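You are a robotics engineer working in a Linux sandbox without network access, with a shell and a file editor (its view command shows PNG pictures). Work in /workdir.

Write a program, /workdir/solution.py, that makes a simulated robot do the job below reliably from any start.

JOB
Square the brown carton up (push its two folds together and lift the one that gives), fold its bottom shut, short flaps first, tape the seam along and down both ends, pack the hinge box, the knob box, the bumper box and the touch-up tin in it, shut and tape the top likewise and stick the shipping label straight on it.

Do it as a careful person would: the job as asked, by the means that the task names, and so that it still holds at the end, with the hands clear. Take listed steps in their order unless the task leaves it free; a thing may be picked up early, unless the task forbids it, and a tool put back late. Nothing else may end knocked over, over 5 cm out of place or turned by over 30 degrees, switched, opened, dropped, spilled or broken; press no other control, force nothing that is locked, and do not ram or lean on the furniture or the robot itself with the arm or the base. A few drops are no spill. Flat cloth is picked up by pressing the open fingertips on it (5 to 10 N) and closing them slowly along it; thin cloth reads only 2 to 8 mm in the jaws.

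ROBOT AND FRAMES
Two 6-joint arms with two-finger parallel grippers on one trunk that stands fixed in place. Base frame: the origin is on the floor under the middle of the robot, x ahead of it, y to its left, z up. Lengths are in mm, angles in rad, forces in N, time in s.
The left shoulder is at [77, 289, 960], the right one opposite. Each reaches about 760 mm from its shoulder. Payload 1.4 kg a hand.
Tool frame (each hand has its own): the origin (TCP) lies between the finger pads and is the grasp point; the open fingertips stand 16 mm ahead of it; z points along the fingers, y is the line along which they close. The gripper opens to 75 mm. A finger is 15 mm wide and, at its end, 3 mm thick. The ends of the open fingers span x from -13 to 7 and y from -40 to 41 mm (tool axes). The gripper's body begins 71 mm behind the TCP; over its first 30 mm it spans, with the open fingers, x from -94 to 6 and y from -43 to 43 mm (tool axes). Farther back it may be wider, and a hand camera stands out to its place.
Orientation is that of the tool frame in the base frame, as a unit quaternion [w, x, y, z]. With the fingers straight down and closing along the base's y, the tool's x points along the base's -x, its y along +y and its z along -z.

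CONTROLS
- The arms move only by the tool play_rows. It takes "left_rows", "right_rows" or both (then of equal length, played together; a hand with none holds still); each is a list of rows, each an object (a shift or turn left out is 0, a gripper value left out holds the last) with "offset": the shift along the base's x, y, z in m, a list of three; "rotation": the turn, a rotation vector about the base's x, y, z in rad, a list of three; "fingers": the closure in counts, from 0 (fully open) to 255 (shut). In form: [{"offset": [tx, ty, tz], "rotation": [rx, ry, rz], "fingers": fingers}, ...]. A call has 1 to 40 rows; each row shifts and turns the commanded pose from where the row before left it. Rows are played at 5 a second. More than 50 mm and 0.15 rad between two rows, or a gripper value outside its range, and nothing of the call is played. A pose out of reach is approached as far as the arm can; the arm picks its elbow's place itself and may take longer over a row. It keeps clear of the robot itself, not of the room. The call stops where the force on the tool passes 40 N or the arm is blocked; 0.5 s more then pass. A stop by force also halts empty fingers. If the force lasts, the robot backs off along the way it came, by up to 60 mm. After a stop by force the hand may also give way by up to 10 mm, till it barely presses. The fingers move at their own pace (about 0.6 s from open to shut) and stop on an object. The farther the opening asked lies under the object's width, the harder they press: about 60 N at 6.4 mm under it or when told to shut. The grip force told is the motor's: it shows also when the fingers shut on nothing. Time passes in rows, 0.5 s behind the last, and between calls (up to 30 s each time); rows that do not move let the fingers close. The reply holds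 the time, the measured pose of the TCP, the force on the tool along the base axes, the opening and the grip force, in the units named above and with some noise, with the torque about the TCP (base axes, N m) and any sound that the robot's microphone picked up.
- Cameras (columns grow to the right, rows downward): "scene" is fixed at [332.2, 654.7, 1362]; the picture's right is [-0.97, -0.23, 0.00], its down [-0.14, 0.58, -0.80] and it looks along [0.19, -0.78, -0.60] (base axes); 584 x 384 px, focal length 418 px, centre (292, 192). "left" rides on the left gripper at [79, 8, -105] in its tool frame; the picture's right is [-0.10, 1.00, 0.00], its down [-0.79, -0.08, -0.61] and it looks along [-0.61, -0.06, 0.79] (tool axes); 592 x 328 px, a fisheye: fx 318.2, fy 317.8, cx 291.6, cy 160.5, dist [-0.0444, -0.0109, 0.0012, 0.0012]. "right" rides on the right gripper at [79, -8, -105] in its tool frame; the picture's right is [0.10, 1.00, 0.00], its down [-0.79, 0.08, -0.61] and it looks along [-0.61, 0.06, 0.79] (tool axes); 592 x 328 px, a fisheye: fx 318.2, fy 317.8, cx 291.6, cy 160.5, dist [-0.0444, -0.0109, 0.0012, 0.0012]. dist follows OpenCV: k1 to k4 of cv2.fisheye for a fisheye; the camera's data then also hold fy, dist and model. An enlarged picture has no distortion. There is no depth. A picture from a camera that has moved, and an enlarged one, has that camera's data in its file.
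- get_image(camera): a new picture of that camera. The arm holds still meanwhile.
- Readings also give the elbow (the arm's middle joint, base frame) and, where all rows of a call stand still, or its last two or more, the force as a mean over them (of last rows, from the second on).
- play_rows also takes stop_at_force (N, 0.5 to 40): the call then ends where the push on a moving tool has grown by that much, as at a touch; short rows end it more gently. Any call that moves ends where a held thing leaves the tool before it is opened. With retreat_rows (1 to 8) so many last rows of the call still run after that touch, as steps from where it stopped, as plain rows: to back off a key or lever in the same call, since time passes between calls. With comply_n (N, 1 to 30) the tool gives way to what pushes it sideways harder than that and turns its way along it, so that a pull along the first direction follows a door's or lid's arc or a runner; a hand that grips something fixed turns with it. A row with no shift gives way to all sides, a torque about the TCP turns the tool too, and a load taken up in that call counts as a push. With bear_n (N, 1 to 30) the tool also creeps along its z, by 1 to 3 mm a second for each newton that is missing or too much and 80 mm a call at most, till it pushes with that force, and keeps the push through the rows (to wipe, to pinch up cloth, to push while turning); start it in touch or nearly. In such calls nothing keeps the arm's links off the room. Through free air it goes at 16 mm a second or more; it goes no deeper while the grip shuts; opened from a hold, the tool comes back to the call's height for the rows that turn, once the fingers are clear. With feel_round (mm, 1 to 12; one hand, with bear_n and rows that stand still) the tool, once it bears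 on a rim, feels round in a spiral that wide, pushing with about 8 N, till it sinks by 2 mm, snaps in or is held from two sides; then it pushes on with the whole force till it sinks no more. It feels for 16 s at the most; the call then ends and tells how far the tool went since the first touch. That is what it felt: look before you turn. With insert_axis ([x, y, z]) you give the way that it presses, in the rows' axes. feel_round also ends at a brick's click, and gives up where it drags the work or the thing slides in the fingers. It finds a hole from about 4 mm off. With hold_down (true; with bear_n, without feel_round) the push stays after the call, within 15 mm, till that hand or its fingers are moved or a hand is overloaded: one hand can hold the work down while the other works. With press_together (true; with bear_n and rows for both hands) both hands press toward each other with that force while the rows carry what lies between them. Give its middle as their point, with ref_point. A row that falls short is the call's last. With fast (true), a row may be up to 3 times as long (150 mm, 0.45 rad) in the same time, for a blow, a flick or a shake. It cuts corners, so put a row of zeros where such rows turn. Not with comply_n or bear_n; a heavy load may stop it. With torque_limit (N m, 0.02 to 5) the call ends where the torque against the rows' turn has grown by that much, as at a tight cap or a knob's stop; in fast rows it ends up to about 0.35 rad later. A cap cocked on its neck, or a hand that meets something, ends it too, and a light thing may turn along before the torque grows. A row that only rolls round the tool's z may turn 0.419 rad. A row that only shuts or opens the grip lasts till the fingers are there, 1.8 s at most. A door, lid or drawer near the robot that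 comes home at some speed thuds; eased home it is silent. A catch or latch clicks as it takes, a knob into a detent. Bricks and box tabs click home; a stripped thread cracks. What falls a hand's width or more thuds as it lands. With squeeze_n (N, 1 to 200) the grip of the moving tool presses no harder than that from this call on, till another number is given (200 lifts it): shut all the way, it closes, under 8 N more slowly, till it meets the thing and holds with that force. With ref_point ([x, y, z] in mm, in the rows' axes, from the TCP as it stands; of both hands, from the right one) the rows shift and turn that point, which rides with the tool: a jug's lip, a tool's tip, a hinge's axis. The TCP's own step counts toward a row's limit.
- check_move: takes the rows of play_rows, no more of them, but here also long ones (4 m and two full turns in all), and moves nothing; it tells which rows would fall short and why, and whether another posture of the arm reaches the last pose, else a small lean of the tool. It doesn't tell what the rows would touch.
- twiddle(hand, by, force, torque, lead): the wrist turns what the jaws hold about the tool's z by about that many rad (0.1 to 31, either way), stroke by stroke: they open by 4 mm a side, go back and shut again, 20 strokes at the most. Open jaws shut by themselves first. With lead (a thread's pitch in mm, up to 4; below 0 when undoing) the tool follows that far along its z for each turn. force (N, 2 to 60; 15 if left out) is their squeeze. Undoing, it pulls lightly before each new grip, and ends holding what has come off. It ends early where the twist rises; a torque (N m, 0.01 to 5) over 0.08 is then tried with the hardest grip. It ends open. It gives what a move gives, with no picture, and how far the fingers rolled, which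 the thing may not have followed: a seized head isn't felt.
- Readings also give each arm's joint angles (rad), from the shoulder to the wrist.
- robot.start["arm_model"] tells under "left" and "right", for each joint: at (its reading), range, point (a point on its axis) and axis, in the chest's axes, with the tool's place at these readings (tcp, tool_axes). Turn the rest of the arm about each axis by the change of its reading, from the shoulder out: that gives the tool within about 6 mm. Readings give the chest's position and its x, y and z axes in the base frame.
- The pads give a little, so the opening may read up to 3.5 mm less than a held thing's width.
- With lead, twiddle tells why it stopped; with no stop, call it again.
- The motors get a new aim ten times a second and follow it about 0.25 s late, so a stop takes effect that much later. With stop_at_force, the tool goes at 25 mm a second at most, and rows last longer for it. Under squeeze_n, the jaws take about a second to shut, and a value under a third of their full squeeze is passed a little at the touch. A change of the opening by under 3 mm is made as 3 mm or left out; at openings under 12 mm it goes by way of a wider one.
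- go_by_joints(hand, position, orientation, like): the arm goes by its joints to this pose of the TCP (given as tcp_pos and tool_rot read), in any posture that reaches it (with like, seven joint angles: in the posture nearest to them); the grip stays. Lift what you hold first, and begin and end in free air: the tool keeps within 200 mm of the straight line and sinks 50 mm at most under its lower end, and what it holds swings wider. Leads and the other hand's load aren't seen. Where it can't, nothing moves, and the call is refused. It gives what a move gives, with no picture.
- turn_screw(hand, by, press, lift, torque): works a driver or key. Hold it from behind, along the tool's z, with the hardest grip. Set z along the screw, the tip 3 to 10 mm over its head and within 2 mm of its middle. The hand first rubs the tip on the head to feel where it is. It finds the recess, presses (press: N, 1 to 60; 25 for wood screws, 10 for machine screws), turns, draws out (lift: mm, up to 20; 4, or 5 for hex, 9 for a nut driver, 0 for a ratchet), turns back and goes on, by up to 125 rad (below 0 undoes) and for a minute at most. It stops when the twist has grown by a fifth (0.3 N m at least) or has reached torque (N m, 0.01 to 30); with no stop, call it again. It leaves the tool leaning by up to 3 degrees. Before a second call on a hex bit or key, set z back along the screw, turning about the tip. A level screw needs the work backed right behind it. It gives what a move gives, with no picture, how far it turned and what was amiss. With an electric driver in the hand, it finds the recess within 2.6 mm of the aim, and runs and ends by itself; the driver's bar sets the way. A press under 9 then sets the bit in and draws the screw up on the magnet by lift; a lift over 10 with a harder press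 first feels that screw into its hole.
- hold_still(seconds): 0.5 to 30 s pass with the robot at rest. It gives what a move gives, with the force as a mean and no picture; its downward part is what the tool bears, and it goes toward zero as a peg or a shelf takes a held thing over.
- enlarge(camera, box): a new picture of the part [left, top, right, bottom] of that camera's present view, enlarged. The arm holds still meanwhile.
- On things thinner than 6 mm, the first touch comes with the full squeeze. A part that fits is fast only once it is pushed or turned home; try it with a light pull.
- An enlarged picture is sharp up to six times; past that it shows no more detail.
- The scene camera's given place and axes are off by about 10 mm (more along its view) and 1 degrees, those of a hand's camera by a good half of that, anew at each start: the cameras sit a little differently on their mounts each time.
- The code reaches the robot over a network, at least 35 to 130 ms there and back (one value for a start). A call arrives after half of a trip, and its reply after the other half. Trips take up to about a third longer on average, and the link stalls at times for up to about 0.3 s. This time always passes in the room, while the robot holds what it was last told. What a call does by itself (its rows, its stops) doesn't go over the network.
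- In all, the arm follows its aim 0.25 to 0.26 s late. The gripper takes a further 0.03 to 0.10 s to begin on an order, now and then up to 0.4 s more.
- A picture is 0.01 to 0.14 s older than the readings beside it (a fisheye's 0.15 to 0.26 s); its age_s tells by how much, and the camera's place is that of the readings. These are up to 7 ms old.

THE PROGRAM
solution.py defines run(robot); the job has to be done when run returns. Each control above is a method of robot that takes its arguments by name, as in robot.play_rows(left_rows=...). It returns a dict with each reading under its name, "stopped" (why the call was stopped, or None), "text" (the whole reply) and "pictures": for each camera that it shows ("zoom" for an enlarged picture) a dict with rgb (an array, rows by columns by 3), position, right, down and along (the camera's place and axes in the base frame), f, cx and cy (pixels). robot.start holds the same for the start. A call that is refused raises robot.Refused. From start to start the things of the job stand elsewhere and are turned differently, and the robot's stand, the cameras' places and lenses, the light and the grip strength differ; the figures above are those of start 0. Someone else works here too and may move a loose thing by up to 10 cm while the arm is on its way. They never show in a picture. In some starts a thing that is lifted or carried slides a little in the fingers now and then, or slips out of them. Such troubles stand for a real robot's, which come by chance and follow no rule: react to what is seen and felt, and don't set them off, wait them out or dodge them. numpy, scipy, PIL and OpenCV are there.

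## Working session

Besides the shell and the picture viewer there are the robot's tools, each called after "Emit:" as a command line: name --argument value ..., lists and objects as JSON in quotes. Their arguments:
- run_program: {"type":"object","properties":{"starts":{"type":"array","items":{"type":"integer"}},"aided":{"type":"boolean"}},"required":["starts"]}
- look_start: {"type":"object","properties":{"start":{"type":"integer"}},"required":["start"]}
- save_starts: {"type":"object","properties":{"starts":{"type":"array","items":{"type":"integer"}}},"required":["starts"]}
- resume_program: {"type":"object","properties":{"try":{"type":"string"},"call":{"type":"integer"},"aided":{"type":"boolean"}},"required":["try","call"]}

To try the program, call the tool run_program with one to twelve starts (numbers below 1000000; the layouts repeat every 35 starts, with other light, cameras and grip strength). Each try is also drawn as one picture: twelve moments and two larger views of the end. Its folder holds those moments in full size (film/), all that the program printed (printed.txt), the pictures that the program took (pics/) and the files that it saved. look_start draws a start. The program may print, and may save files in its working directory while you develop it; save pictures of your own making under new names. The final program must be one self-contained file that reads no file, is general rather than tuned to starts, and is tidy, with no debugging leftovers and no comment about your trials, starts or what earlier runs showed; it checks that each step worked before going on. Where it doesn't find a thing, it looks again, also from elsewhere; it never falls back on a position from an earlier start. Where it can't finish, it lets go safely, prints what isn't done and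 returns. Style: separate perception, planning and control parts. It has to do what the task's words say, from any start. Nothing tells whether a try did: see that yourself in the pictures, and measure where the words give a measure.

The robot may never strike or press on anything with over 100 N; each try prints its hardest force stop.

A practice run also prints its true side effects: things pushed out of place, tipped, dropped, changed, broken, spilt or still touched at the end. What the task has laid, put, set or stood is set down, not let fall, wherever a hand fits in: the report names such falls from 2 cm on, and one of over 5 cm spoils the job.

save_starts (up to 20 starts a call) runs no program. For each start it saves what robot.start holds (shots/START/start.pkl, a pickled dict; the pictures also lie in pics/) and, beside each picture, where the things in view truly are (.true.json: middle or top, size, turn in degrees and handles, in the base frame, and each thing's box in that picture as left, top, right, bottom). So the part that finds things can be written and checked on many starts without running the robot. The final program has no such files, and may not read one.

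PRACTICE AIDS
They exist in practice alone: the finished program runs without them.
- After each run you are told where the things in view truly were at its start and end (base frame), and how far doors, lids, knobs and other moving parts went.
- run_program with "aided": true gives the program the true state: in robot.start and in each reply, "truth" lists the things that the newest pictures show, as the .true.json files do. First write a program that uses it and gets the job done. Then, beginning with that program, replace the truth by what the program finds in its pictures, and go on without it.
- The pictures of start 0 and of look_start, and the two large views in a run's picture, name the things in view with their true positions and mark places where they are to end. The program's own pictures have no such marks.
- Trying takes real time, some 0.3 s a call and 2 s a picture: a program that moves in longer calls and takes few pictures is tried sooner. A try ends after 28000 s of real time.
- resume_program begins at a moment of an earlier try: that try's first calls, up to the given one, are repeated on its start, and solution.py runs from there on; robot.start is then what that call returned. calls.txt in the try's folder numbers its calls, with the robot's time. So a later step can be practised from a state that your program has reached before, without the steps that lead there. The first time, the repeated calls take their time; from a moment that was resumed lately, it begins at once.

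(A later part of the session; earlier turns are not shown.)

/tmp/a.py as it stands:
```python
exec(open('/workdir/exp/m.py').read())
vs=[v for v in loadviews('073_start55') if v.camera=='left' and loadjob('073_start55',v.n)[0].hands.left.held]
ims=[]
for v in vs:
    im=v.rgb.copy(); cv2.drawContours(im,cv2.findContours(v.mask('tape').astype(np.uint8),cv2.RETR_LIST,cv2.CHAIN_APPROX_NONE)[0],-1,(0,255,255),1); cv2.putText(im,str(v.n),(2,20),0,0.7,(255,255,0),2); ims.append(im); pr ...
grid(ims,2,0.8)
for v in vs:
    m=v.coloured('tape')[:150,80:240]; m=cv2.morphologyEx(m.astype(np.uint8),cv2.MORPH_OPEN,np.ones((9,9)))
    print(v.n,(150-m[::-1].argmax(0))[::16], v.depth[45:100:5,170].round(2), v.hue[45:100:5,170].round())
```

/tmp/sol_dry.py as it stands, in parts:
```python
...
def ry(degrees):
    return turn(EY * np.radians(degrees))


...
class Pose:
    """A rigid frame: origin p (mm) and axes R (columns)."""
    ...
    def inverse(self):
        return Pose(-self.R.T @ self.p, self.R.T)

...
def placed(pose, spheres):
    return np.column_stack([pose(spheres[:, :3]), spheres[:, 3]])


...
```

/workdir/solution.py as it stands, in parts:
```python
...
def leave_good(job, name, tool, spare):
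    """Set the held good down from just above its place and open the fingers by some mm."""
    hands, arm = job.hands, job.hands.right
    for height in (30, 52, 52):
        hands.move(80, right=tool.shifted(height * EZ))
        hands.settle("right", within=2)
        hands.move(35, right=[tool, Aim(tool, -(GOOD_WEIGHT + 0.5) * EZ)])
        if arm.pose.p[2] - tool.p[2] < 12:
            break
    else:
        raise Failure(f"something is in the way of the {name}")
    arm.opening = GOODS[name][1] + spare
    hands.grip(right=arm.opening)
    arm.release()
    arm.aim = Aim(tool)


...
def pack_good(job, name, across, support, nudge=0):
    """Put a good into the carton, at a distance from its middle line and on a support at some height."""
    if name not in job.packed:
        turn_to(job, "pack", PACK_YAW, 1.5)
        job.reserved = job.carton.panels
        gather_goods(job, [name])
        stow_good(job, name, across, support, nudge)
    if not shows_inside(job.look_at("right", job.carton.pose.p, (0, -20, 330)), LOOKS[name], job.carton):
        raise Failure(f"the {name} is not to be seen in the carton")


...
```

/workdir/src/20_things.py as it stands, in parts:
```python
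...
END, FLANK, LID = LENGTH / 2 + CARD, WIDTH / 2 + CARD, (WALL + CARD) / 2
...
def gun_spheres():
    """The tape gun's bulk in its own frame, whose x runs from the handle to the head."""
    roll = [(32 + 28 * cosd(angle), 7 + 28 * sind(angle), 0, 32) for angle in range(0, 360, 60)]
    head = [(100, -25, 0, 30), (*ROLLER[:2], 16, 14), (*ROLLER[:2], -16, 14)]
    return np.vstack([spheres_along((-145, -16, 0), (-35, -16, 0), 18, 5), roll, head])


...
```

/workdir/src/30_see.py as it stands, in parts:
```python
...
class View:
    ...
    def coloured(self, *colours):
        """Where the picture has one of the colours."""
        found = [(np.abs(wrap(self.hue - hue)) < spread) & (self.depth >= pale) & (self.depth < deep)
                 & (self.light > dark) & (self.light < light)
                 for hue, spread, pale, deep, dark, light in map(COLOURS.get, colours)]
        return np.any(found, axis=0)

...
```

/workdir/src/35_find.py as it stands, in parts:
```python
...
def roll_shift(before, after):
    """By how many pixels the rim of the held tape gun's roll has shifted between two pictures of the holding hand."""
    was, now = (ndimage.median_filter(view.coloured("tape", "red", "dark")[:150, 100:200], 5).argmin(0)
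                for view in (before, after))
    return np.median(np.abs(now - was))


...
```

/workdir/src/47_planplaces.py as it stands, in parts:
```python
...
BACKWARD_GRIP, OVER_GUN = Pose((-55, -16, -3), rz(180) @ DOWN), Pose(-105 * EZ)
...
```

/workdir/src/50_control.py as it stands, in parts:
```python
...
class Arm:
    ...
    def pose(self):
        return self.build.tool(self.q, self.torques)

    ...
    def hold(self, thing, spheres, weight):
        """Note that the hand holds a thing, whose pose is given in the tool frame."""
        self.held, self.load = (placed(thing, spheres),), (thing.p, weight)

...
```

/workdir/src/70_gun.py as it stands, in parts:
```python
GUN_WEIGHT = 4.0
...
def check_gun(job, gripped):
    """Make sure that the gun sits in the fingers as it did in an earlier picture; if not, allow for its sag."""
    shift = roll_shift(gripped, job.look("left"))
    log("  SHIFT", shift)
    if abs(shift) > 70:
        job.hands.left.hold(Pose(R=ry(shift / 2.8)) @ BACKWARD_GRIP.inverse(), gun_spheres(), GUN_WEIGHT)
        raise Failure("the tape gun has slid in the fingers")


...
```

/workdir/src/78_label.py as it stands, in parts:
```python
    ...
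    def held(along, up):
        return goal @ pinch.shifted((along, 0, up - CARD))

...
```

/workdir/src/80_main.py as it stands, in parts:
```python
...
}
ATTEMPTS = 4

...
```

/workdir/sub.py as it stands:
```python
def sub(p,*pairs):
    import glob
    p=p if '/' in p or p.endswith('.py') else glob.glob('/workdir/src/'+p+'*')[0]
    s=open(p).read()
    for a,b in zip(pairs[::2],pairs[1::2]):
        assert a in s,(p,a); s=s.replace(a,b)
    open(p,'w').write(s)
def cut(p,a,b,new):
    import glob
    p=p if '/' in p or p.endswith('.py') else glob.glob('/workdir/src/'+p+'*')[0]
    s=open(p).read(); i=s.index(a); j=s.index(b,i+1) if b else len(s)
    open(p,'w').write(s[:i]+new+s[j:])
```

```bash
cd /workdir && cat > /tmp/ed.py <<'E'
from sub import *
sub('35','''    was, now = (ndimage.median_filter(view.coloured("tape", "red", "dark")[:150, 100:200], 5).argmin(0)
                for view in (before, after))
    return np.median(np.abs(now - was))''','''    was, now = (ndimage.maximum_filter1d(view.coloured("gaudy")[:170, 70:220], 15, axis=0).argmin(0) for view in (before, after))
    return np.percentile(np.abs(now - was), 35)''')
sub('70','''    if abs(shift) > 70:
        job.hands.left.hold(Pose(R=ry(shift / 2.8)) @ BACKWARD_GRIP.inverse(), gun_spheres(), GUN_WEIGHT)
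''','''    if shift > 4:
        job.hands.left.held += (placed(Pose(R=ry(-min(shift, 22))), job.hands.left.held[0]),)
''')
sub('80','ATTEMPTS = 4','ATTEMPTS = 5')
E
PYTHONPATH=. python3 /tmp/ed.py; python3 /tmp/a.py | head -4; cat src/62_square.py src/63_carry.py src/65_flaps.py src/78_label.py
```

```text
331 20.0
359 0.0
362 1.0
371 0.0
def pointing(hand, point):
    """Tool axes that lean away from the shoulder, the more the farther off a point is."""
    x, y, _ = point - SHOULDER * (1, -SIDE[hand], 1)
    return rz(np.degrees(np.arctan2(y, x))) @ ry(-np.interp(np.hypot(x, y), (400, 700), (10, 62))) @ DOWN


def slide_flat_carton(job):
    """Draw the flat carton to where it is opened, with a fingertip of each hand pressed on it."""
    hands, goal = job.hands, lying_carton(*job.places["flat"], -90).pose
    for _ in range(5):
        if max(np.divide(job.carton.pose.gap(goal), (16, 0.1))) < 1:
            return
        route = flat_route(job)
        across = route[2].pose.R.T @ EY
        paths = {}
        for hand, side in SIDE.items():
            hands[hand].prepare((3, 0, TIP), 0)
            points = [carton.pose(105 * side * across) + 5 * EZ for carton in route]
            paths[hand] = [hands[hand].touching(point, pointing(hand, point)) for point in points]
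        paths = job.leaned(paths, route)
        job.close_in(**{hand: path[0].shifted(30 * EZ) for hand, path in paths.items()})
        hands.move(60, **{hand: path[:1] + drawn(path, 5, 2.7) for hand, path in paths.items()})
        hands.move(60, **{hand: [path[-1], path[-1].shifted(35 * EZ)] for hand, path in paths.items()})
        job.carton, job.possible = route[-1], route[:1]
        find_carton(job)
    raise Failure("the flat carton does not slide into place")


class Folds:
    """Aims for the left hand at the fold that stays down and for the right hand at the one that rises."""

    def __init__(self, job):
        self.hands, self.yaw = job.hands, job.carton.pose.yaw - 180
        self.start = job.carton.panels[NEAR][0].p[:2]
        self.slide = rz(self.yaw)[:2, 0] * (self.start[1] - job.places["turn"][1] + 10)
        job.hands.left.prepare((-1, -3, TIP), 0)
        job.hands.right.prepare((-1, 10, TIP), 14)
        self.pitch = dict.fromkeys(SIDE, 0)
        while self.pitch["right"] < 24 and self.room(job) < 12:
            self.pitch["right"] += 4
        log("  PITCH", self.pitch, self.room(job))

    def room(self, job):
        """How near the right arm comes to other things while it is down at its fold."""
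        arm = self.hands.right
        return box_gaps(arm.spheres_at(arm.joints_for(self.rising(FLAT, aside=8).pose)), job.surroundings()).min()

    def place(self, angle):
        """The lower wall's x, y and yaw; it is slid toward the right hand while the carton opens."""
        return *self.start + self.slide * np.interp(angle, (55, 105), (0, 1)), self.yaw

    def aim(self, hand, angle, point, tilt, force):
        frame = standing(*self.place(angle), TABLE + CARD) @ Pose(R=rz(90))
        pitch = np.interp(angle, (35, 90), (self.pitch[hand], np.interp(self.start[0], (400, 475), (0, 18))))
        return Aim(frame @ self.hands[hand].touching(point, ry(-pitch) @ rx(tilt) @ DOWN), frame.R @ force)

    def staying(self, angle, push=0, press=0, aside=0, up=0):
        tilt = np.interp(angle, (30, 60, 108), (25, 28, 52))
        height = 6 * sind(tilt) - CARD + up + np.interp(angle, (35, 55), (0, 10))
        return self.aim("left", angle, (0, LENGTH / 2 + aside, height), -tilt, (0, -push, -press))

    def rising(self, angle, push=0, press=0, aside=0, up=0):
        point = vec(0, -LENGTH / 2 - WIDTH * cosd(angle) - aside, WIDTH * sind(angle) + up)
        force = push * unit(LENGTH / 2 * EY - point) - press * EZ
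        return self.aim("right", angle, point, np.interp(angle, (10, 90), (30, 12)), force)

    def open(self, *angles):
        pushes = np.interp(angles, (18, 25, 35), (14, 10, 4))
        presses = np.interp(angles, (30, 45), (3, 0))
        self.hands.move(70, left=list(map(self.staying, angles, 0.8 * pushes, presses)),
                        right=list(map(self.rising, angles, pushes)))

    @property
    def angle(self):
        """How far the carton is open, judged by the distance between the fingertips."""
        chord = np.linalg.norm(self.hands.left.point - self.hands.right.point)
        return np.degrees(np.arccos(min((chord ** 2 - LENGTH ** 2 - WIDTH ** 2) / (2 * LENGTH * WIDTH), 1)))


def break_folds(hands, folds):
    """Lift one fold of the flat carton a little, and push till the walls give."""
    staying, rising = folds.staying, folds.rising
    hands.move(25, rest=1, left=staying(FLAT, aside=8, up=4), right=rising(FLAT, aside=8, up=4))
    hands.move(8, rest=2, left=staying(FLAT, press=2, aside=8), right=rising(FLAT, press=2, aside=8))
    hands.move(30, rest=2, left=staying(FLAT, 2, 2), right=rising(FLAT, 2, 1.5))
    hands.move(30, rest=2, left=staying(FLAT, 6, 4), right=rising(FLAT, 7, 1))
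    for push in (7, 16):
        hands.move(30, rest=2, left=staying(7, 0.8 * push, 4), right=rising(7, push))
        log("  POP", push, folds.angle, hands.left.point - hands.right.point)
        probe()
    for angles in ((12,), (18,), (25, 35)):
        folds.open(*angles)
        log("  POP", angles, folds.angle, hands.left.point - hands.right.point)
        probe()
    if folds.angle < 22:
        hands.move(50, left=staying(FLAT, 3, 3), right=rising(FLAT, 3))
        raise Failure("the carton's folds do not give")


def open_carton(job):
    """Push the carton's two folds together, lift the one that gives, and press it over so that it stays square."""
    hands, folds, start = job.hands, Folds(job), job.carton.corner
    staying, rising = folds.staying, folds.rising
    job.close_in(left=staying(start, aside=8, up=60).pose, right=rising(start, aside=8, up=60).pose)
    hands.move(100, left=staying(start, aside=8, up=12), right=rising(start, aside=8, up=12))
    hands.settle(*SIDE)
    if max(arm.pose.gap(arm.aim.pose)[0] for arm in hands.arms.values()) > 10:
        raise Failure("something is in the way beside the carton")
    job.possible = [lying_carton(*folds.place(angle), angle) for angle in (30, 60, 90)]
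    if start < 10:
        break_folds(hands, folds)
    else:
        folds.open(start)
    for angles in ((35, 45, 55, 65), (75, 85, 95), (102, 108)):
        folds.open(*np.maximum(angles, start))
        log("  POP", angles, folds.angle, hands.left.point - hands.right.point)
        probe()
    hands.move(60, right=rising(110, 1, 6.5))
    hands.move(100, left=[staying(108, aside=50, up=40), staying(108, aside=120, up=160)])
    hands.move(60, right=[rising(angle, 1, 4.5) for angle in (120, 130, 138, 146)])
    hands.wait(7)
    probe()
    hands.move(80, right=[rising(135, 0, 3), rising(120, 0, 2), rising(105, 0, 1), rising(92), rising(90, aside=40, up=20)])
    job.possible = [job.carton, lying_carton(*folds.place(146), 60), lying_carton(*folds.place(146), 30)]
    job.carton = lying_carton(*folds.place(146), 90)
    find_carton(job)


def square_up(job):
    if job.carton.corner < 10:
        slide_flat_carton(job)
    if job.carton.corner < 83:
        open_carton(job)
    if job.carton.corner < 83:
        raise Failure("the carton does not stay square")


def carry(job, paths, cartons, axis, force):
    """Clamp the carton along one of its axes between both hands' fingertips and take it through some places."""
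    hands = job.hands
    aims = {hand: [Aim(pose, -SIDE[hand] * force * carton.pose.R @ axis) for pose, carton in zip(path, cartons)]
            for hand, path in paths.items()}

    def off(aim, gap):
        return aim.pose.shifted(-gap * unit(aim.force))

    job.close_in(**{hand: off(path[0], 28) for hand, path in aims.items()})
    job.possible = [cartons[-1].righted()]
    hands.move(60, **{hand: off(path[0], 10) for hand, path in aims.items()})
    hands.settle(*SIDE, within=3)
    hands.move(40, **{hand: [path[0].pose, path[0]] for hand, path in aims.items()})
    hands.move(100, **{hand: path[1:-1] for hand, path in aims.items()})
    hands.move(45, **{hand: [path[-1]] * 3 + [path[-1].pose, off(path[-1], 30)] for hand, path in aims.items()})
    job.carton, job.possible = cartons[-1].righted(), cartons[:1]
    find_carton(job)


def tumble(job, grip, tilt, height):
    """Roll the carton forward by a quarter turn; grip is the way from its middle to where its ends are held.

    Two fingertips on one end and one on the other hold it so that it cannot swivel.
    """
    start = Pose(job.carton.pose.p, rz(wrap(job.carton.pose.yaw - 90, 180)))

    def frames(numbers):
        end = Pose((*job.places["turn"] + np.clip(120 * numbers[3:], (-25, -45), (25, 45)), height), ry(90))
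        lifted = [start.blend(end, angle / 90) for angle in (0, 22, 45, 68, 90)]
        for frame in lifted:
            frame.p[2] = TABLE + 22 + (start.p[2] - TABLE) * frame.R[2, 2] - (height - TABLE) * frame.R[2, 0]
        return [start, *lifted, end]

    def cartons(numbers):
        return [job.carton.moved(frame @ start.inverse() @ job.carton.pose) for frame in frames(numbers)]

    def paths(numbers):
        spin, *tilts = vec(24, tilt, tilt) + np.degrees(numbers[:3])
        return {hand: [frame @ job.hands[hand].touching(grip + side * END * EY,
                                                        ry(spin) @ rz(side * lean) @ rx(-90 * side) @ DOWN)
                       for frame in frames(numbers)] for (hand, side), lean in zip(SIDE.items(), tilts)}

    job.hands.left.prepare((4, 0, TIP), 54)
    job.hands.right.prepare((4, 0, TIP), 0)
    best = job.tuned(paths, cartons, 5)
    carry(job, paths(best), cartons(best), EX * np.sign(job.carton.pose.R[1, 0]), 6.5)


def shift_carton(job, place, yaw):
    """Slide the standing carton to a place and a yaw, by its ends or, when it points far ahead, by its sides."""
    start = job.carton.pose
    lag = len(job.packed) * (0.016 * (yaw - start.yaw) + 0.4 * np.sign(yaw - start.yaw))
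    end = standing(*place, yaw + lag, start.p[2])
    cartons = [job.carton.moved(start.blend(end, share).shifted(lift * EZ))
               for share, lift in ((0, 0), (0.02, 4), (0.33, 4), (0.67, 4), (0.95, 4), (1, 0))]
    by_ends = min(start.yaw, yaw) > 40

    def grip(hand, pose):
        side = SIDE[hand]
        if by_ends:
            return pose((side * (END + 2), 0, 25)), rz(0.7 * (pose.yaw - 90)) @ rx(-27 * side) @ ry(-10 - 10 * side)
        return pose((0, side * (FLANK + 2), 25)), pose.R @ rx(-27 * side) @ ry(19 * side - 19)

    paths = {}
    for hand in SIDE:
        job.hands[hand].prepare((3, 0, TIP), 0)
        grips = [grip(hand, carton.pose) for carton in cartons]
        paths[hand] = [job.hands[hand].touching(point, R @ DOWN) for point, R in grips]
    carry(job, job.leaned(paths, cartons), cartons, EX if by_ends else EY, 4 + 0.5 * len(job.packed))


def roll_over(job, grip, tilt, height):
    """Roll the carton over so that its middle comes to a height."""
    if abs(job.carton.pose.p[2] - height) > 15:
        tumble(job, vec(*grip), tilt, height)
    if abs(job.carton.pose.p[2] - height) > 15:
        raise Failure("the carton has not rolled over")


def turn_to(job, place, yaw, slack=1.0):
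    """See to it that the standing carton is at one of the places to work at, at a yaw."""
    for _ in range(5):
        pose = job.carton.pose
        log("  AT", pose.p[:2] - job.places[place], round(pose.yaw - yaw, 1))
        if np.linalg.norm(pose.p[:2] - job.places[place]) < 13 * slack and abs(pose.yaw - yaw) < 4 * slack:
            return
        regrip = (pose.yaw - 42) * (yaw - 42) < 0 and max(pose.yaw, yaw) > 60
        shift_carton(job, job.places[place], 50 if regrip else yaw)
        slack *= 1.15
    raise Failure("the carton does not slide into place")


def fold_pair(job, flaps, stages, leans, along, torque):
    """Fold two facing upper flaps with closed fingertips, and hold them till their creases have set.

    Each hand has its flap, its stages (the flap's angle, the fingertip's distance from the crease and an added press)
    and the tool's axes, in the carton's frame, at some angles. The hands' pushes are balanced, since the carton is light.
    """
    hands, carton = job.hands, job.carton
    cartons = [carton.folded({flap: max(stages[hand][index][0], carton.upper[flap]) for hand, flap in flaps.items()})
               for index in range(len(stages["left"]))]
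    paths, pushes = {hand: [] for hand in flaps}, {hand: [] for hand in flaps}
    for hand, flap in flaps.items():
        lean = Slerp(list(leans[hand]), Rotation.from_matrix(list(leans[hand].values())))
        for angle, radius, press in stages[hand]:
            point, way = carton.folded({flap: angle}).on_flap(flap, radius, SIDE[hand] * along)
            R = lean(np.clip(angle, min(leans[hand]), max(leans[hand]))).as_matrix()
            paths[hand].append(hands[hand].touching(point, carton.pose.R @ R @ DOWN))
            pushes[hand].append(way * 1000 * torque / radius * np.clip((angle - carton.upper[flap]) / 20, 0, 1) - press * EZ)
    for pair in zip(*pushes.values()):
        weaker, stronger = sorted(pair, key=lambda push: np.hypot(*push[:2]))
        weaker[:2] = -stronger[:2]
    paths, last = job.leaned(paths, cartons), stages["left"][-1][0]
    job.close_in(**{hand: path[0] for hand, path in paths.items()})
    job.possible = [carton.folded(dict.fromkeys(flaps.values(), 0.6 * last))]
    job.possible += [carton.folded({flap: 0.6 * last}) for flap in flaps.values()]
    hands.settle(*SIDE, within=3)
    hands.move(90, **{hand: list(map(Aim, path, pushes[hand])) for hand, path in paths.items()})
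    hands.wait(8)
    reached = {flap: carton.flap_angle(flap, hands[hand].point) for hand, flap in flaps.items()}
    log("  FOLD", reached)
    arcs = {hand: {angle: pose for (angle, *_), pose in zip(stages[hand], path) if angle > 0.28 * last}
            for hand, path in paths.items()}
    hands.move(110, **{hand: list(arc.values())[::-1] for hand, arc in arcs.items()})
    job.carton = carton.folded({flap: 0.6 * min(angle, last) for flap, angle in reached.items()})
    find_carton(job)


def fold_short_flaps(job):
    """Press the short flaps so far in that they stay level."""
    leans = {}
    for hand, side in SIDE.items():
        job.hands[hand].prepare((-1, 0, TIP), 0)
        leans[hand] = {angle: rz(-90) @ rx(-side * tilt) @ ry(pitch)
                       for angle, tilt, pitch in ((0, 55, -15), (90, 20, 0), (135, 2, 8))}
    arc = [(angle, 54, 0) for angle in (-20, 0, 20, 45, 70, 95, 120, 140, 157)]
    fold_pair(job, {"left": LEFT, "right": RIGHT}, dict.fromkeys(SIDE, arc), leans, 33, 0.2)


def crease_long_flaps(job):
    """Lay the long flaps down in turn, while the other hand steadies the carton; they spring back to stand half shut."""
    for hand in SIDE:
        job.hands[hand].prepare((3, 0, TIP), 0)
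    leans = {"left": {0: rx(-50), 90: rx(-35)}, "right": {0: rx(30) @ ry(-38), 90: rx(25) @ ry(-25)}}
    first = "right" if job.carton.upper[FAR] > job.carton.upper[NEAR] + 20 else "left"
    arc = [(angle, 68, 0) for angle in (-15, 0, 15, 30, 50, 70, 92)]
    stages = {first: arc + [(92, 68, 5)] * 6 + arc[-1:], OTHER[first]: [(-35, 30, 0)] + [(0, 28, 0)] * 6 + arc}
    fold_pair(job, {"left": NEAR, "right": FAR}, stages, leans, 0, 0.48)


def fold_flaps(job, place, yaw):
    """Fold the upper flaps, the short ones first; for those the carton stands at a place and a yaw."""
    if min(job.carton.upper[[LEFT, RIGHT]]) < 84:
        turn_to(job, place, yaw, 2)
        fold_short_flaps(job)
    if min(job.carton.upper[[LEFT, RIGHT]]) < 84:
        raise Failure("a short flap does not stay down")
    if min(job.carton.upper[[NEAR, FAR]]) < 40:
        turn_to(job, "tape", 45, 1.5)
        crease_long_flaps(job)
    if min(job.carton.upper[[NEAR, FAR]]) < 40:
        raise Failure("a long flap does not fold")


PINCH = Pose((-50, 0, 0), ry(22) @ rx(90) @ ry(-90) @ DOWN) @ Pose((0, 0, -8))
LABEL_PLACE = Pose((0, -42, LID + CARD))


def take_label(job):
    """Pinch the label's free end and draw it off its feeder."""
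    hands, arm = job.hands, job.hands.right
    label, goal = search(job, "right", "label"), job.carton.pose @ LABEL_PLACE
    arm.prepare((0, 0, 8), 30)

    def paths(numbers):
        pinch = Pose(PINCH(arm.contact), turn(numbers[0] * EZ) @ PINCH.R) @ Pose(-arm.contact)
        return {"right": [label @ pinch, label @ pinch.shifted((-28, 0, 0)), label @ pinch.shifted((-75, 0, 40)),
                          goal @ pinch.shifted((10, 0, 30)), goal @ pinch.shifted((-60, 0, 30))]}

    pinch = label.inverse() @ paths(job.tuned(paths, lambda numbers: [job.carton] * 5, 1))["right"][0]
    approach(job, "right", "label", pinch.shifted((-50, 0, 45)))
    hands.move(80, right=label @ pinch.shifted((-28, 0, 0)))
    hands.settle("right")
    for back in (0, 6, 12):
        tool = label @ pinch.shifted(-back * EX)
        hands.move(50, right=tool)
        hands.settle("right")
        hands.grip(right=0)
        log("  PINCH", arm.width)
        if arm.width < 2:
            break
        hands.grip(right=arm.opening)
    else:
        raise Failure("the fingers catch the label's feeder")
    hands.move(30, rest=2, right=tool.shifted(label.R @ (-28, 0, 5)))
    hands.move(40, right=tool.shifted(label.R @ (-80, 0, 45)))
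    hands.move(80, right=tool.shifted(label.R @ (-80, 0, 150)))
    if refine([job.look("right")], LOOKS["label"], label)[0]:
        raise Failure("the label is still on its feeder")
    arm.hold(pinch.inverse(), np.array([(-10, 0, -35, 55)]), 0)
    job.borrowed["right"] = "label", label, pinch


def lay_label(job):
    """Lay the held label along the shut top, hanging end first, and press it on."""
    hands, pinch, goal = job.hands, job.borrowed["right"][2], job.carton.pose @ LABEL_PLACE
    hands.right.contact = vec(0, 0, 8)
    hands.left.prepare((3, 0, TIP), 0)

    def held(along, up):
        return goal @ pinch.shifted((along, 0, up - CARD))

    def finger(along, up=0, press=0):
        return Aim(goal @ hands.left.touching((along, 0, up - CARD), rz(-70) @ ry(-30) @ DOWN), -press * EZ)

    job.close_in(right=held(26, 130))
    hands.settle("right")
    hands.move(40, rest=2, right=[held(26, 62), held(11, 40), held(2, 16), held(0, 9)])
    hands.right.release()
    job.labelled = True
    job.travel("left", finger(30, 30).pose)
    hands.move(40, rest=2, left=[finger(30), finger(30, press=8)])
    hands.grip(right=10)
    hands.move(40, right=held(-33, 16))
    hands.move(right=held(-73, 60))
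    job.rest("right")
    for last, along in ((30, -5), (-5, -42)):
        hands.move(50, rest=2, left=[finger(last), finger(last, 14), finger(along, 14), finger(along), finger(along, press=8)])
    hands.move(60, left=[finger(-42), finger(-42, 40)])


def stick_label(job):
    job.rest("left")
    if not job.labelled and not job.hands.right.held:
        take_label(job)
    if not job.labelled:
        lay_label(job)
    goal = job.carton.pose @ LABEL_PLACE
    views = [job.look_at("left", goal.p, (-60, 60, 300))]
    label = refine(views, LOOKS["label"], goal)[0]
    carton = fit_carton(views, job.carton)[0]
    log("  LABEL", label and ((carton.pose.inverse() @ label).p, label.yaw - carton.pose.yaw))
    if label is None or abs(wrap(label.yaw - carton.pose.yaw, 90)) > 10:
        raise Failure("the label does not lie straight on the carton")
```

```bash
cd /workdir && cat > /tmp/ed.py <<'E'
from sub import *
sub('75','for height in (30, 52, 52):','for height, leeway in ((30, 12), (52, 14), (52, 20)):','tool.p[2] < 12:','tool.p[2] < leeway:',
'''    if name not in job.packed:
''','''    if name in job.things and (np.abs(job.carton.pose.inverse()(job.things[name].p)[:2]) < (END, FLANK)).all():
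        del job.things[name]
        job.packed.append(name)
    if name not in job.packed:
''')
E
PYTHONPATH=. python3 /tmp/ed.py; ./dryall 26 24; cat /tmp/dryall.txt; NODRY=1 ./mk all; df -h . | tail -1
```

```text
26 done 23 rows 3958 calls 444 cpu 52  
24 done 23 rows 4145 calls 510 cpu 54  
/dev/vda        252G   62G   20G  76% /
```

Emit:
run_program --starts '[91,85,95,101,94,88,70,71,72,99,96,98]' --aided true

```text
start 91: the program ran to its end; ended at 1828 s after 946 calls; force stops 0; side effects: none; picture: runs/074_start91/film.png
truly, at the start (base frame, mm): brown carton middle [435.0, 286.0, 742.0], turned -12.0 degrees; hinge box middle [595.0, 6.0, 762.0], turned 2.0 degrees; brown carton inside top [426.0, 242.0, 828.0], turned -12.0 degrees; knob box middle [492.0, -90.0, 765.0], turned -2.0 degrees; bumper box middle [387.0, 12.0, 754.0], turned -23.0 degrees; touch-up tin middle [601.0, -130.0, 758.0], turned -162.0 degrees; shipping label middle [709.0, -84.0, 815.0], turned -108.0 degrees; brown carton left bottom flap middle [382.0, 205.0, 749.0], turned to 0.0 degrees (shut 90.0, open 0.0); brown carton front bottom flap middle [415.0, 194.0, 742.0], turned to 0.0 degrees (shut 90.0, open 0.0); brown carton left wall middle [401.0, 293.0, 749.0], turned to 2.0 degrees (shut 90.0, open 0.0); orange profile block middle [370.0, -408.0, 761.0], turned -90.0 degrees; green profile block middle [420.0, -350.0, 761.0], turned -90.0 degrees; brown carton left top flap middle [420.0, 381.0, 749.0], turned to 0.0 degrees (shut 90.0, open 0.0); red profile block middle [480.0, -408.0, 761.0], turned -90.0 degrees; brown carton front top flap middle [455.0, 377.0, 742.0], turned to 0.0 degrees (shut 90.0, open 0.0); brown carton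 back bottom flap middle [581.0, 157.0, 752.0], turned to 0.0 degrees (shut 90.0, open 0.0)
truly, at the end (base frame, mm): brown carton middle [451.0, -34.0, 792.0], turned -155.0 degrees; shipping label middle [431.0, 4.0, 845.0], turned -65.0 degrees; orange profile block middle [370.0, -408.0, 761.0], turned -90.0 degrees; green profile block middle [420.0, -350.0, 761.0], turned -90.0 degrees; red profile block middle [480.0, -408.0, 761.0], turned -90.0 degrees; yellow profile block middle [540.0, -350.0, 761.0], turned -90.0 degrees; brown carton right top flap middle [339.0, 11.0, 834.0], turned to 96.3 degrees (shut 90.0, open 0.0); brown carton right wall middle [301.0, -8.0, 792.0], turned to 87.7 degrees (shut 90.0, open 0.0); brown carton front top flap middle [433.0, 5.0, 843.0], turned to 90.4 degrees (shut 90.0, open 0.0); purple profile block middle [590.0, -408.0, 761.0], turned -90.0 degrees
truly, parts that move: brown carton left bottom flap turns from 90 (shut) to 0 (open) degrees: 0 at the start, 0 to 154.6 on the way, 89.7 at the end; brown carton front bottom flap turns from 90 (shut) to 0 (open) degrees: 0 at the start, -0.1 to 90.4 on the way, 90 at the end; brown carton left wall turns from 90 (shut) to 0 (open) degrees: 2 at the start, 2 to 135 on the way, 87.7 at the end; brown carton left top flap turns from 90 (shut) to 0 (open) degrees: 0 at the start, 0 to 159.9 on the way, 96.7 at the end; brown carton front top flap turns from 90 (shut) to 0 (open) degrees: 0 at the start, 0 to 90.4 on the way, 90.4 at the end; brown carton back bottom flap turns from 90 (shut) to 0 (open) degrees: 0 at the start, 0 to 90.4 on the way, 90 at the end; brown carton back wall turns from 90 (shut) to 0 (open) degrees: 178 at the start, 45 to 178 on the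 way, 92.3 at the end; brown carton right bottom flap turns from 90 (shut) to 0 (open) degrees: -0 at the start, -0.1 to 157.9 on the way, 89.7 at the end
Trouble: the hinge box was missed.
Trouble: the hinge box was missed.

start 85: the program ran to its end; ended at 1577 s after 798 calls; force stops 0; side effects: none; picture: runs/074_start85/film.png
truly, at the start (base frame, mm): brown carton middle [444.0, 97.0, 742.0], turned -117.0 degrees; hinge box middle [470.0, -348.0, 762.0], turned -82.0 degrees; brown carton inside top [404.0, 118.0, 828.0], turned -117.0 degrees; knob box middle [356.0, -307.0, 765.0], turned 165.0 degrees; bumper box middle [571.0, -119.0, 754.0], turned -101.0 degrees; touch-up tin middle [267.0, -326.0, 758.0], turned -87.0 degrees; shipping label middle [613.0, -241.0, 815.0], turned -92.0 degrees; brown carton back bottom flap middle [283.0, -11.0, 752.0], turned to 0.0 degrees (shut 90.0, open 0.0); brown carton right bottom flap middle [271.0, -44.0, 745.0], turned to -0.0 degrees (shut 90.0, open 0.0); brown carton back wall middle [367.0, -54.0, 752.0], turned to 178.0 degrees (shut 90.0, open 0.0); brown carton front bottom flap middle [360.0, 140.0, 742.0], turned to 0.0 degrees (shut 90.0, open 0.0); brown carton right top flap middle [431.0, -126.0, 745.0], turned to -0.0 degrees (shut 90.0, open 0.0); brown carton right wall middle [351.0, -86.0, 745.0], turned to 2.0 degrees (shut 90.0, open 0.0); brown carton left bottom flap middle [380.0, 169.0, 749.0], turned to 0.0 degrees (shut 90.0, open 0.0); brown carton back top flap middle [450.0, -97.0, 752.0], turned to 0.0 degrees (shut 90.0, open 0.0); green profile block middle [370.0, -450.0, 761.0], turned -90.0 degrees
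truly, at the end (base frame, mm): brown carton middle [445.0, -39.0, 792.0], turned -154.0 degrees; shipping label middle [429.0, -2.0, 845.0], turned -66.0 degrees; green profile block middle [370.0, -450.0, 761.0], turned -90.0 degrees; orange profile block middle [320.0, -508.0, 761.0], turned -90.0 degrees; red profile block middle [430.0, -508.0, 761.0], turned -90.0 degrees; yellow profile block middle [490.0, -450.0, 761.0], turned -90.0 degrees; brown carton right top flap middle [339.0, 4.0, 836.0], turned to 94.1 degrees (shut 90.0, open 0.0); brown carton right wall middle [300.0, -13.0, 792.0], turned to 91.6 degrees (shut 90.0, open 0.0); brown carton front top flap middle [426.0, 0.0, 843.0], turned to 90.4 degrees (shut 90.0, open 0.0); red tape gun middle [473.0, 449.0, 769.0], turned 6.0 degrees; purple profile block middle [540.0, -508.0, 761.0], turned -90.0 degrees
truly, parts that move: brown carton back bottom flap turns from 90 (shut) to 0 (open) degrees: 0 at the start, 0 to 90.5 on the way, 90 at the end; brown carton right bottom flap turns from 90 (shut) to 0 (open) degrees: -0 at the start, -0 to 160.4 on the way, 89.8 at the end; brown carton back wall turns from 90 (shut) to 0 (open) degrees: 178 at the start, 45 to 178 on the way, 88.4 at the end; brown carton front bottom flap turns from 90 (shut) to 0 (open) degrees: 0 at the start, 0 to 90.5 on the way, 90 at the end; brown carton right top flap turns from 90 (shut) to 0 (open) degrees: -0 at the start, -0 to 155.7 on the way, 94.1 at the end; brown carton right wall turns from 90 (shut) to 0 (open) degrees: 2 at the start, 2 to 135 on the way, 91.6 at the end; brown carton left bottom flap turns from 90 (shut) to 0 (open) degrees: 0 at the start, 0 to 163.6 on the way, 89.7 at the end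; brown carton back top flap turns from 90 (shut) to 0 (open) degrees: 0 at the start, 0 to 90.5 on the way, 90.2 at the end
Trouble: the bumper box has been moved.

start 95: the program ran to its end; ended at 1991 s after 1035 calls; force stops 0; side effects: none; picture: runs/074_start95/film.png
truly, at the start (base frame, mm): hinge box middle [341.0, -150.0, 762.0], turned -26.0 degrees; brown carton inside top [399.0, 205.0, 828.0], turned -102.0 degrees; knob box middle [317.0, -294.0, 765.0], turned -60.0 degrees; bumper box middle [453.0, -165.0, 754.0], turned 148.0 degrees; touch-up tin middle [420.0, -259.0, 758.0], turned 151.0 degrees; shipping label middle [600.0, -188.0, 815.0], turned -88.0 degrees; green profile block middle [320.0, -450.0, 761.0], turned -90.0 degrees; orange profile block middle [270.0, -508.0, 761.0], turned -90.0 degrees; brown carton back bottom flap middle [316.0, 49.0, 752.0], turned to 0.0 degrees (shut 90.0, open 0.0); red profile block middle [380.0, -508.0, 761.0], turned -90.0 degrees; brown carton right bottom flap middle [312.0, 14.0, 745.0], turned to -0.0 degrees (shut 90.0, open 0.0); brown carton back wall middle [408.0, 29.0, 752.0], turned to 178.0 degrees (shut 90.0, open 0.0); brown carton front bottom flap middle [351.0, 215.0, 742.0], turned to 0.0 degrees (shut 90.0, open 0.0); brown carton left bottom flap middle [362.0, 249.0, 749.0], turned to 0.0 degrees (shut 90.0, open 0.0); yellow profile block middle [440.0, -450.0, 761.0], turned -90.0 degrees; brown carton right wall middle [400.0, -5.0, 745.0], turned to 2.0 degrees (shut 90.0, open 0.0)
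truly, at the end (base frame, mm): brown carton middle [438.0, -33.0, 792.0], turned -155.0 degrees; shipping label middle [419.0, 1.0, 845.0], turned -67.0 degrees; green profile block middle [320.0, -450.0, 761.0], turned -90.0 degrees; orange profile block middle [270.0, -508.0, 761.0], turned -90.0 degrees; yellow profile block middle [440.0, -450.0, 761.0], turned -90.0 degrees; red profile block middle [380.0, -508.0, 761.0], turned -90.0 degrees; purple profile block middle [490.0, -508.0, 761.0], turned -90.0 degrees; brown carton right top flap middle [327.0, 12.0, 835.0], turned to 95.2 degrees (shut 90.0, open 0.0); brown carton front top flap middle [420.0, 6.0, 843.0], turned to 90.4 degrees (shut 90.0, open 0.0); brown carton right wall middle [288.0, -7.0, 792.0], turned to 87.7 degrees (shut 90.0, open 0.0); red tape gun middle [475.0, 424.0, 769.0], turned 1.0 degrees
truly, parts that move: brown carton back bottom flap turns from 90 (shut) to 0 (open) degrees: 0 at the start, 0 to 90.6 on the way, 90 at the end; brown carton right bottom flap turns from 90 (shut) to 0 (open) degrees: -0 at the start, -0 to 162.5 on the way, 89.7 at the end; brown carton back wall turns from 90 (shut) to 0 (open) degrees: 178 at the start, 45 to 178 on the way, 92.3 at the end; brown carton front bottom flap turns from 90 (shut) to 0 (open) degrees: 0 at the start, -0.2 to 90.7 on the way, 90 at the end; brown carton left bottom flap turns from 90 (shut) to 0 (open) degrees: 0 at the start, 0 to 159.6 on the way, 89.7 at the end; brown carton right wall turns from 90 (shut) to 0 (open) degrees: 2 at the start, 2 to 135 on the way, 87.7 at the end; brown carton left wall turns from 90 (shut) to 0 (open) degrees: 2 at the start, 2 to 135 on the way, 87.7 at the end; brown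 carton back top flap turns from 90 (shut) to 0 (open) degrees: 0 at the start, 0 to 90.4 on the way, 90.1 at the end
Trouble: the tape gun has slid in the fingers.
Trouble: the tape gun has slid in the fingers.
Trouble: the tape gun has been moved.
Trouble: the tape gun has slid in the fingers.
Trouble: the hinge box has been moved.
Trouble: the touch-up tin has been moved.

start 101: the program ran to its end; ended at 1728 s after 876 calls; force stops 0; side effects: none; picture: runs/074_start101/film.png
truly, at the start (base frame, mm): hinge box middle [495.0, -125.0, 762.0], turned -89.0 degrees; brown carton inside top [461.0, 279.0, 828.0], turned -106.0 degrees; knob box middle [382.0, -194.0, 765.0], turned -162.0 degrees; bumper box middle [631.0, -40.0, 754.0], turned 109.0 degrees; touch-up tin middle [630.0, -286.0, 758.0], turned 79.0 degrees; shipping label middle [715.0, -171.0, 815.0], turned -87.0 degrees; orange profile block middle [370.0, -458.0, 761.0], turned -90.0 degrees; brown carton back bottom flap middle [368.0, 129.0, 752.0], turned to 0.0 degrees (shut 90.0, open 0.0); green profile block middle [420.0, -400.0, 761.0], turned -90.0 degrees; brown carton front bottom flap middle [414.0, 292.0, 742.0], turned to 0.0 degrees (shut 90.0, open 0.0); brown carton left bottom flap middle [427.0, 325.0, 749.0], turned to 0.0 degrees (shut 90.0, open 0.0); brown carton right bottom flap middle [362.0, 94.0, 745.0], turned to -0.0 degrees (shut 90.0, open 0.0); brown carton back wall middle [458.0, 103.0, 752.0], turned to 178.0 degrees (shut 90.0, open 0.0); red profile block middle [480.0, -458.0, 761.0], turned -90.0 degrees; brown carton left wall middle [513.0, 301.0, 749.0], turned to 2.0 degrees (shut 90.0, open 0.0); brown carton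 right wall middle [449.0, 69.0, 745.0], turned to 2.0 degrees (shut 90.0, open 0.0)
truly, at the end (base frame, mm): brown carton middle [453.0, -35.0, 792.0], turned -152.0 degrees; shipping label middle [437.0, 5.0, 845.0], turned -61.0 degrees; green profile block middle [420.0, -400.0, 761.0], turned -90.0 degrees; orange profile block middle [370.0, -458.0, 761.0], turned -90.0 degrees; red profile block middle [480.0, -458.0, 761.0], turned -90.0 degrees; brown carton right top flap middle [343.0, 6.0, 835.0], turned to 95.2 degrees (shut 90.0, open 0.0); yellow profile block middle [540.0, -400.0, 761.0], turned -90.0 degrees; brown carton right wall middle [305.0, -14.0, 792.0], turned to 90.2 degrees (shut 90.0, open 0.0); brown carton front top flap middle [433.0, 3.0, 843.0], turned to 90.5 degrees (shut 90.0, open 0.0); purple profile block middle [590.0, -458.0, 761.0], turned -90.0 degrees
truly, parts that move: brown carton back bottom flap turns from 90 (shut) to 0 (open) degrees: 0 at the start, 0 to 90.8 on the way, 90 at the end; brown carton front bottom flap turns from 90 (shut) to 0 (open) degrees: 0 at the start, 0 to 90.7 on the way, 90 at the end; brown carton left bottom flap turns from 90 (shut) to 0 (open) degrees: 0 at the start, 0 to 158.5 on the way, 89.7 at the end; brown carton right bottom flap turns from 90 (shut) to 0 (open) degrees: -0 at the start, -0 to 161.8 on the way, 89.8 at the end; brown carton back wall turns from 90 (shut) to 0 (open) degrees: 178 at the start, 45 to 178 on the way, 89.8 at the end; brown carton left wall turns from 90 (shut) to 0 (open) degrees: 2 at the start, 2 to 135 on the way, 90.2 at the end; brown carton right wall turns from 90 (shut) to 0 (open) degrees: 2 at the start, 2 to 135 on the way, 90.2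 at the end; brown carton back top flap turns from 90 (shut) to 0 (open) degrees: 0 at the start, 0 to 90.5 on the way, 90.2 at the end
Trouble: the knob box has been moved.

start 94: the program ran to its end; ended at 1657 s after 854 calls; force stops 0; side effects: none; picture: runs/074_start94/film.png
truly, at the start (base frame, mm): hinge box middle [492.0, -31.0, 762.0], turned 58.0 degrees; brown carton inside top [464.0, 342.0, 828.0], turned -101.0 degrees; knob box middle [416.0, -205.0, 765.0], turned -93.0 degrees; bumper box middle [583.0, -232.0, 754.0], turned -72.0 degrees; touch-up tin middle [607.0, -121.0, 758.0], turned 93.0 degrees; shipping label middle [756.0, -130.0, 815.0], turned -112.0 degrees; orange profile block middle [420.0, -408.0, 761.0], turned -90.0 degrees; brown carton back bottom flap middle [384.0, 184.0, 752.0], turned to 0.0 degrees (shut 90.0, open 0.0); brown carton right bottom flap middle [381.0, 148.0, 745.0], turned to -0.0 degrees (shut 90.0, open 0.0); green profile block middle [470.0, -350.0, 761.0], turned -90.0 degrees; brown carton back wall middle [476.0, 166.0, 752.0], turned to 178.0 degrees (shut 90.0, open 0.0); brown carton front bottom flap middle [415.0, 351.0, 742.0], turned to 0.0 degrees (shut 90.0, open 0.0); brown carton right wall middle [470.0, 132.0, 745.0], turned to 2.0 degrees (shut 90.0, open 0.0); brown carton left bottom flap middle [426.0, 384.0, 749.0], turned to 0.0 degrees (shut 90.0, open 0.0); red profile block middle [530.0, -408.0, 761.0], turned -90.0 degrees; brown carton left wall middle [514.0, 368.0, 749.0], turned to 2.0 degrees (shut 90.0, open 0.0)
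truly, at the end (base frame, mm): brown carton middle [463.0, -33.0, 792.0], turned -154.0 degrees; shipping label middle [442.0, 4.0, 845.0], turned -61.0 degrees; orange profile block middle [420.0, -408.0, 761.0], turned -90.0 degrees; green profile block middle [470.0, -350.0, 761.0], turned -90.0 degrees; red profile block middle [530.0, -408.0, 761.0], turned -90.0 degrees; brown carton right top flap middle [350.0, 10.0, 833.0], turned to 98.3 degrees (shut 90.0, open 0.0); yellow profile block middle [590.0, -350.0, 761.0], turned -90.0 degrees; brown carton right wall middle [312.0, -10.0, 792.0], turned to 87.7 degrees (shut 90.0, open 0.0); brown carton front top flap middle [444.0, 6.0, 843.0], turned to 90.5 degrees (shut 90.0, open 0.0); red tape gun middle [509.0, 572.0, 769.0], turned 6.0 degrees; purple profile block middle [640.0, -408.0, 761.0], turned -90.0 degrees
truly, parts that move: brown carton back bottom flap turns from 90 (shut) to 0 (open) degrees: 0 at the start, 0 to 90.6 on the way, 90 at the end; brown carton right bottom flap turns from 90 (shut) to 0 (open) degrees: -0 at the start, -0 to 161.2 on the way, 89.7 at the end; brown carton back wall turns from 90 (shut) to 0 (open) degrees: 178 at the start, 45 to 178 on the way, 92.3 at the end; brown carton front bottom flap turns from 90 (shut) to 0 (open) degrees: 0 at the start, -0.4 to 90.6 on the way, 90 at the end; brown carton right wall turns from 90 (shut) to 0 (open) degrees: 2 at the start, 2 to 135 on the way, 87.7 at the end; brown carton left bottom flap turns from 90 (shut) to 0 (open) degrees: 0 at the start, 0 to 158.5 on the way, 89.7 at the end; brown carton left wall turns from 90 (shut) to 0 (open) degrees: 2 at the start, 2 to 135 on the way, 87.7 at the end; brown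 carton back top flap turns from 90 (shut) to 0 (open) degrees: 0 at the start, 0 to 90.5 on the way, 90.1 at the end
Trouble: the knob box has been moved.

start 88: the program ran to its end; ended at 1965 s after 987 calls; force stops 0; side effects: none; picture: runs/074_start88/film.png
truly, at the start (base frame, mm): brown carton middle [505.0, 252.0, 742.0], turned -95.0 degrees; hinge box middle [411.0, -233.0, 762.0], turned 97.0 degrees; brown carton inside top [460.0, 256.0, 828.0], turned -95.0 degrees; knob box middle [634.0, -291.0, 765.0], turned -151.0 degrees; bumper box middle [481.0, -88.0, 754.0], turned -49.0 degrees; touch-up tin middle [603.0, -154.0, 758.0], turned 145.0 degrees; shipping label middle [769.0, -168.0, 815.0], turned -90.0 degrees; brown carton front bottom flap middle [411.0, 261.0, 742.0], turned to 0.0 degrees (shut 90.0, open 0.0); brown carton back bottom flap middle [395.0, 91.0, 752.0], turned to 0.0 degrees (shut 90.0, open 0.0); brown carton left bottom flap middle [418.0, 295.0, 749.0], turned to 0.0 degrees (shut 90.0, open 0.0); brown carton right bottom flap middle [396.0, 56.0, 745.0], turned to -0.0 degrees (shut 90.0, open 0.0); orange profile block middle [420.0, -458.0, 761.0], turned -90.0 degrees; brown carton back wall middle [489.0, 83.0, 752.0], turned to 178.0 degrees (shut 90.0, open 0.0); brown carton left wall middle [508.0, 287.0, 749.0], turned to 2.0 degrees (shut 90.0, open 0.0); green profile block middle [470.0, -400.0, 761.0], turned -90.0 degrees; brown carton right wall middle [485.0, 47.0, 745.0], turned to 2.0 degrees (shut 90.0, open 0.0)
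truly, at the end (base frame, mm): brown carton middle [453.0, -38.0, 792.0], turned -155.0 degrees; shipping label middle [436.0, -1.0, 845.0], turned -67.0 degrees; orange profile block middle [420.0, -458.0, 761.0], turned -90.0 degrees; green profile block middle [470.0, -400.0, 761.0], turned -90.0 degrees; brown carton right top flap middle [342.0, 8.0, 837.0], turned to 93.4 degrees (shut 90.0, open 0.0); red profile block middle [530.0, -458.0, 761.0], turned -90.0 degrees; brown carton right wall middle [303.0, -12.0, 792.0], turned to 87.7 degrees (shut 90.0, open 0.0); brown carton front top flap middle [435.0, 1.0, 843.0], turned to 90.5 degrees (shut 90.0, open 0.0); yellow profile block middle [590.0, -400.0, 761.0], turned -90.0 degrees
truly, parts that move: brown carton front bottom flap turns from 90 (shut) to 0 (open) degrees: 0 at the start, 0 to 90.4 on the way, 90 at the end; brown carton back bottom flap turns from 90 (shut) to 0 (open) degrees: 0 at the start, 0 to 90.5 on the way, 90 at the end; brown carton left bottom flap turns from 90 (shut) to 0 (open) degrees: 0 at the start, 0 to 159.8 on the way, 89.7 at the end; brown carton right bottom flap turns from 90 (shut) to 0 (open) degrees: -0 at the start, -0 to 162.5 on the way, 89.7 at the end; brown carton back wall turns from 90 (shut) to 0 (open) degrees: 178 at the start, 45 to 178 on the way, 92.3 at the end; brown carton left wall turns from 90 (shut) to 0 (open) degrees: 2 at the start, 2 to 135 on the way, 87.7 at the end; brown carton right wall turns from 90 (shut) to 0 (open) degrees: 2 at the start, 2 to 135 on the way, 87.7 at the end; brown carton front top flap turns from 90 (shut) to 0 (open) degrees: 0 at the start, 0 to 90.5 on the way, 90.5 at the end
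Trouble: an arm was held up on its way.
Trouble: the tape gun has slid in the fingers.
Trouble: the tape gun has slid in the fingers.
Trouble: the tape gun has slid in the fingers.

start 70: the program ran to its end; ended at 1711 s after 891 calls; force stops 0; side effects: none; picture: runs/074_start70/film.png
truly, at the start (base frame, mm): brown carton middle [475.0, 155.0, 742.0], turned -90.0 degrees; hinge box middle [370.0, -215.0, 762.0], turned 0.0 degrees; brown carton inside top [430.0, 155.0, 828.0], turned -90.0 degrees; knob box middle [487.0, -203.0, 765.0], turned 99.0 degrees; bumper box middle [526.0, -333.0, 754.0], turned 43.0 degrees; touch-up tin middle [624.0, -376.0, 758.0], turned -176.0 degrees; shipping label middle [665.0, -260.0, 815.0], turned -90.0 degrees; brown carton front bottom flap middle [381.0, 155.0, 742.0], turned to 0.0 degrees (shut 90.0, open 0.0); orange profile block middle [370.0, -558.0, 761.0], turned -90.0 degrees; brown carton back bottom flap middle [381.0, -15.0, 752.0], turned to 0.0 degrees (shut 90.0, open 0.0); brown carton left bottom flap middle [385.0, 190.0, 749.0], turned to 0.0 degrees (shut 90.0, open 0.0); green profile block middle [420.0, -500.0, 761.0], turned -90.0 degrees; brown carton right bottom flap middle [385.0, -50.0, 745.0], turned to -0.0 degrees (shut 90.0, open 0.0); brown carton back wall middle [475.0, -15.0, 752.0], turned to 178.0 degrees (shut 90.0, open 0.0); brown carton left wall middle [475.0, 190.0, 749.0], turned to 2.0 degrees (shut 90.0, open 0.0); brown carton right wall middle [475.0, -50.0, 745.0], turned to 2.0 degrees (shut 90.0, open 0.0)
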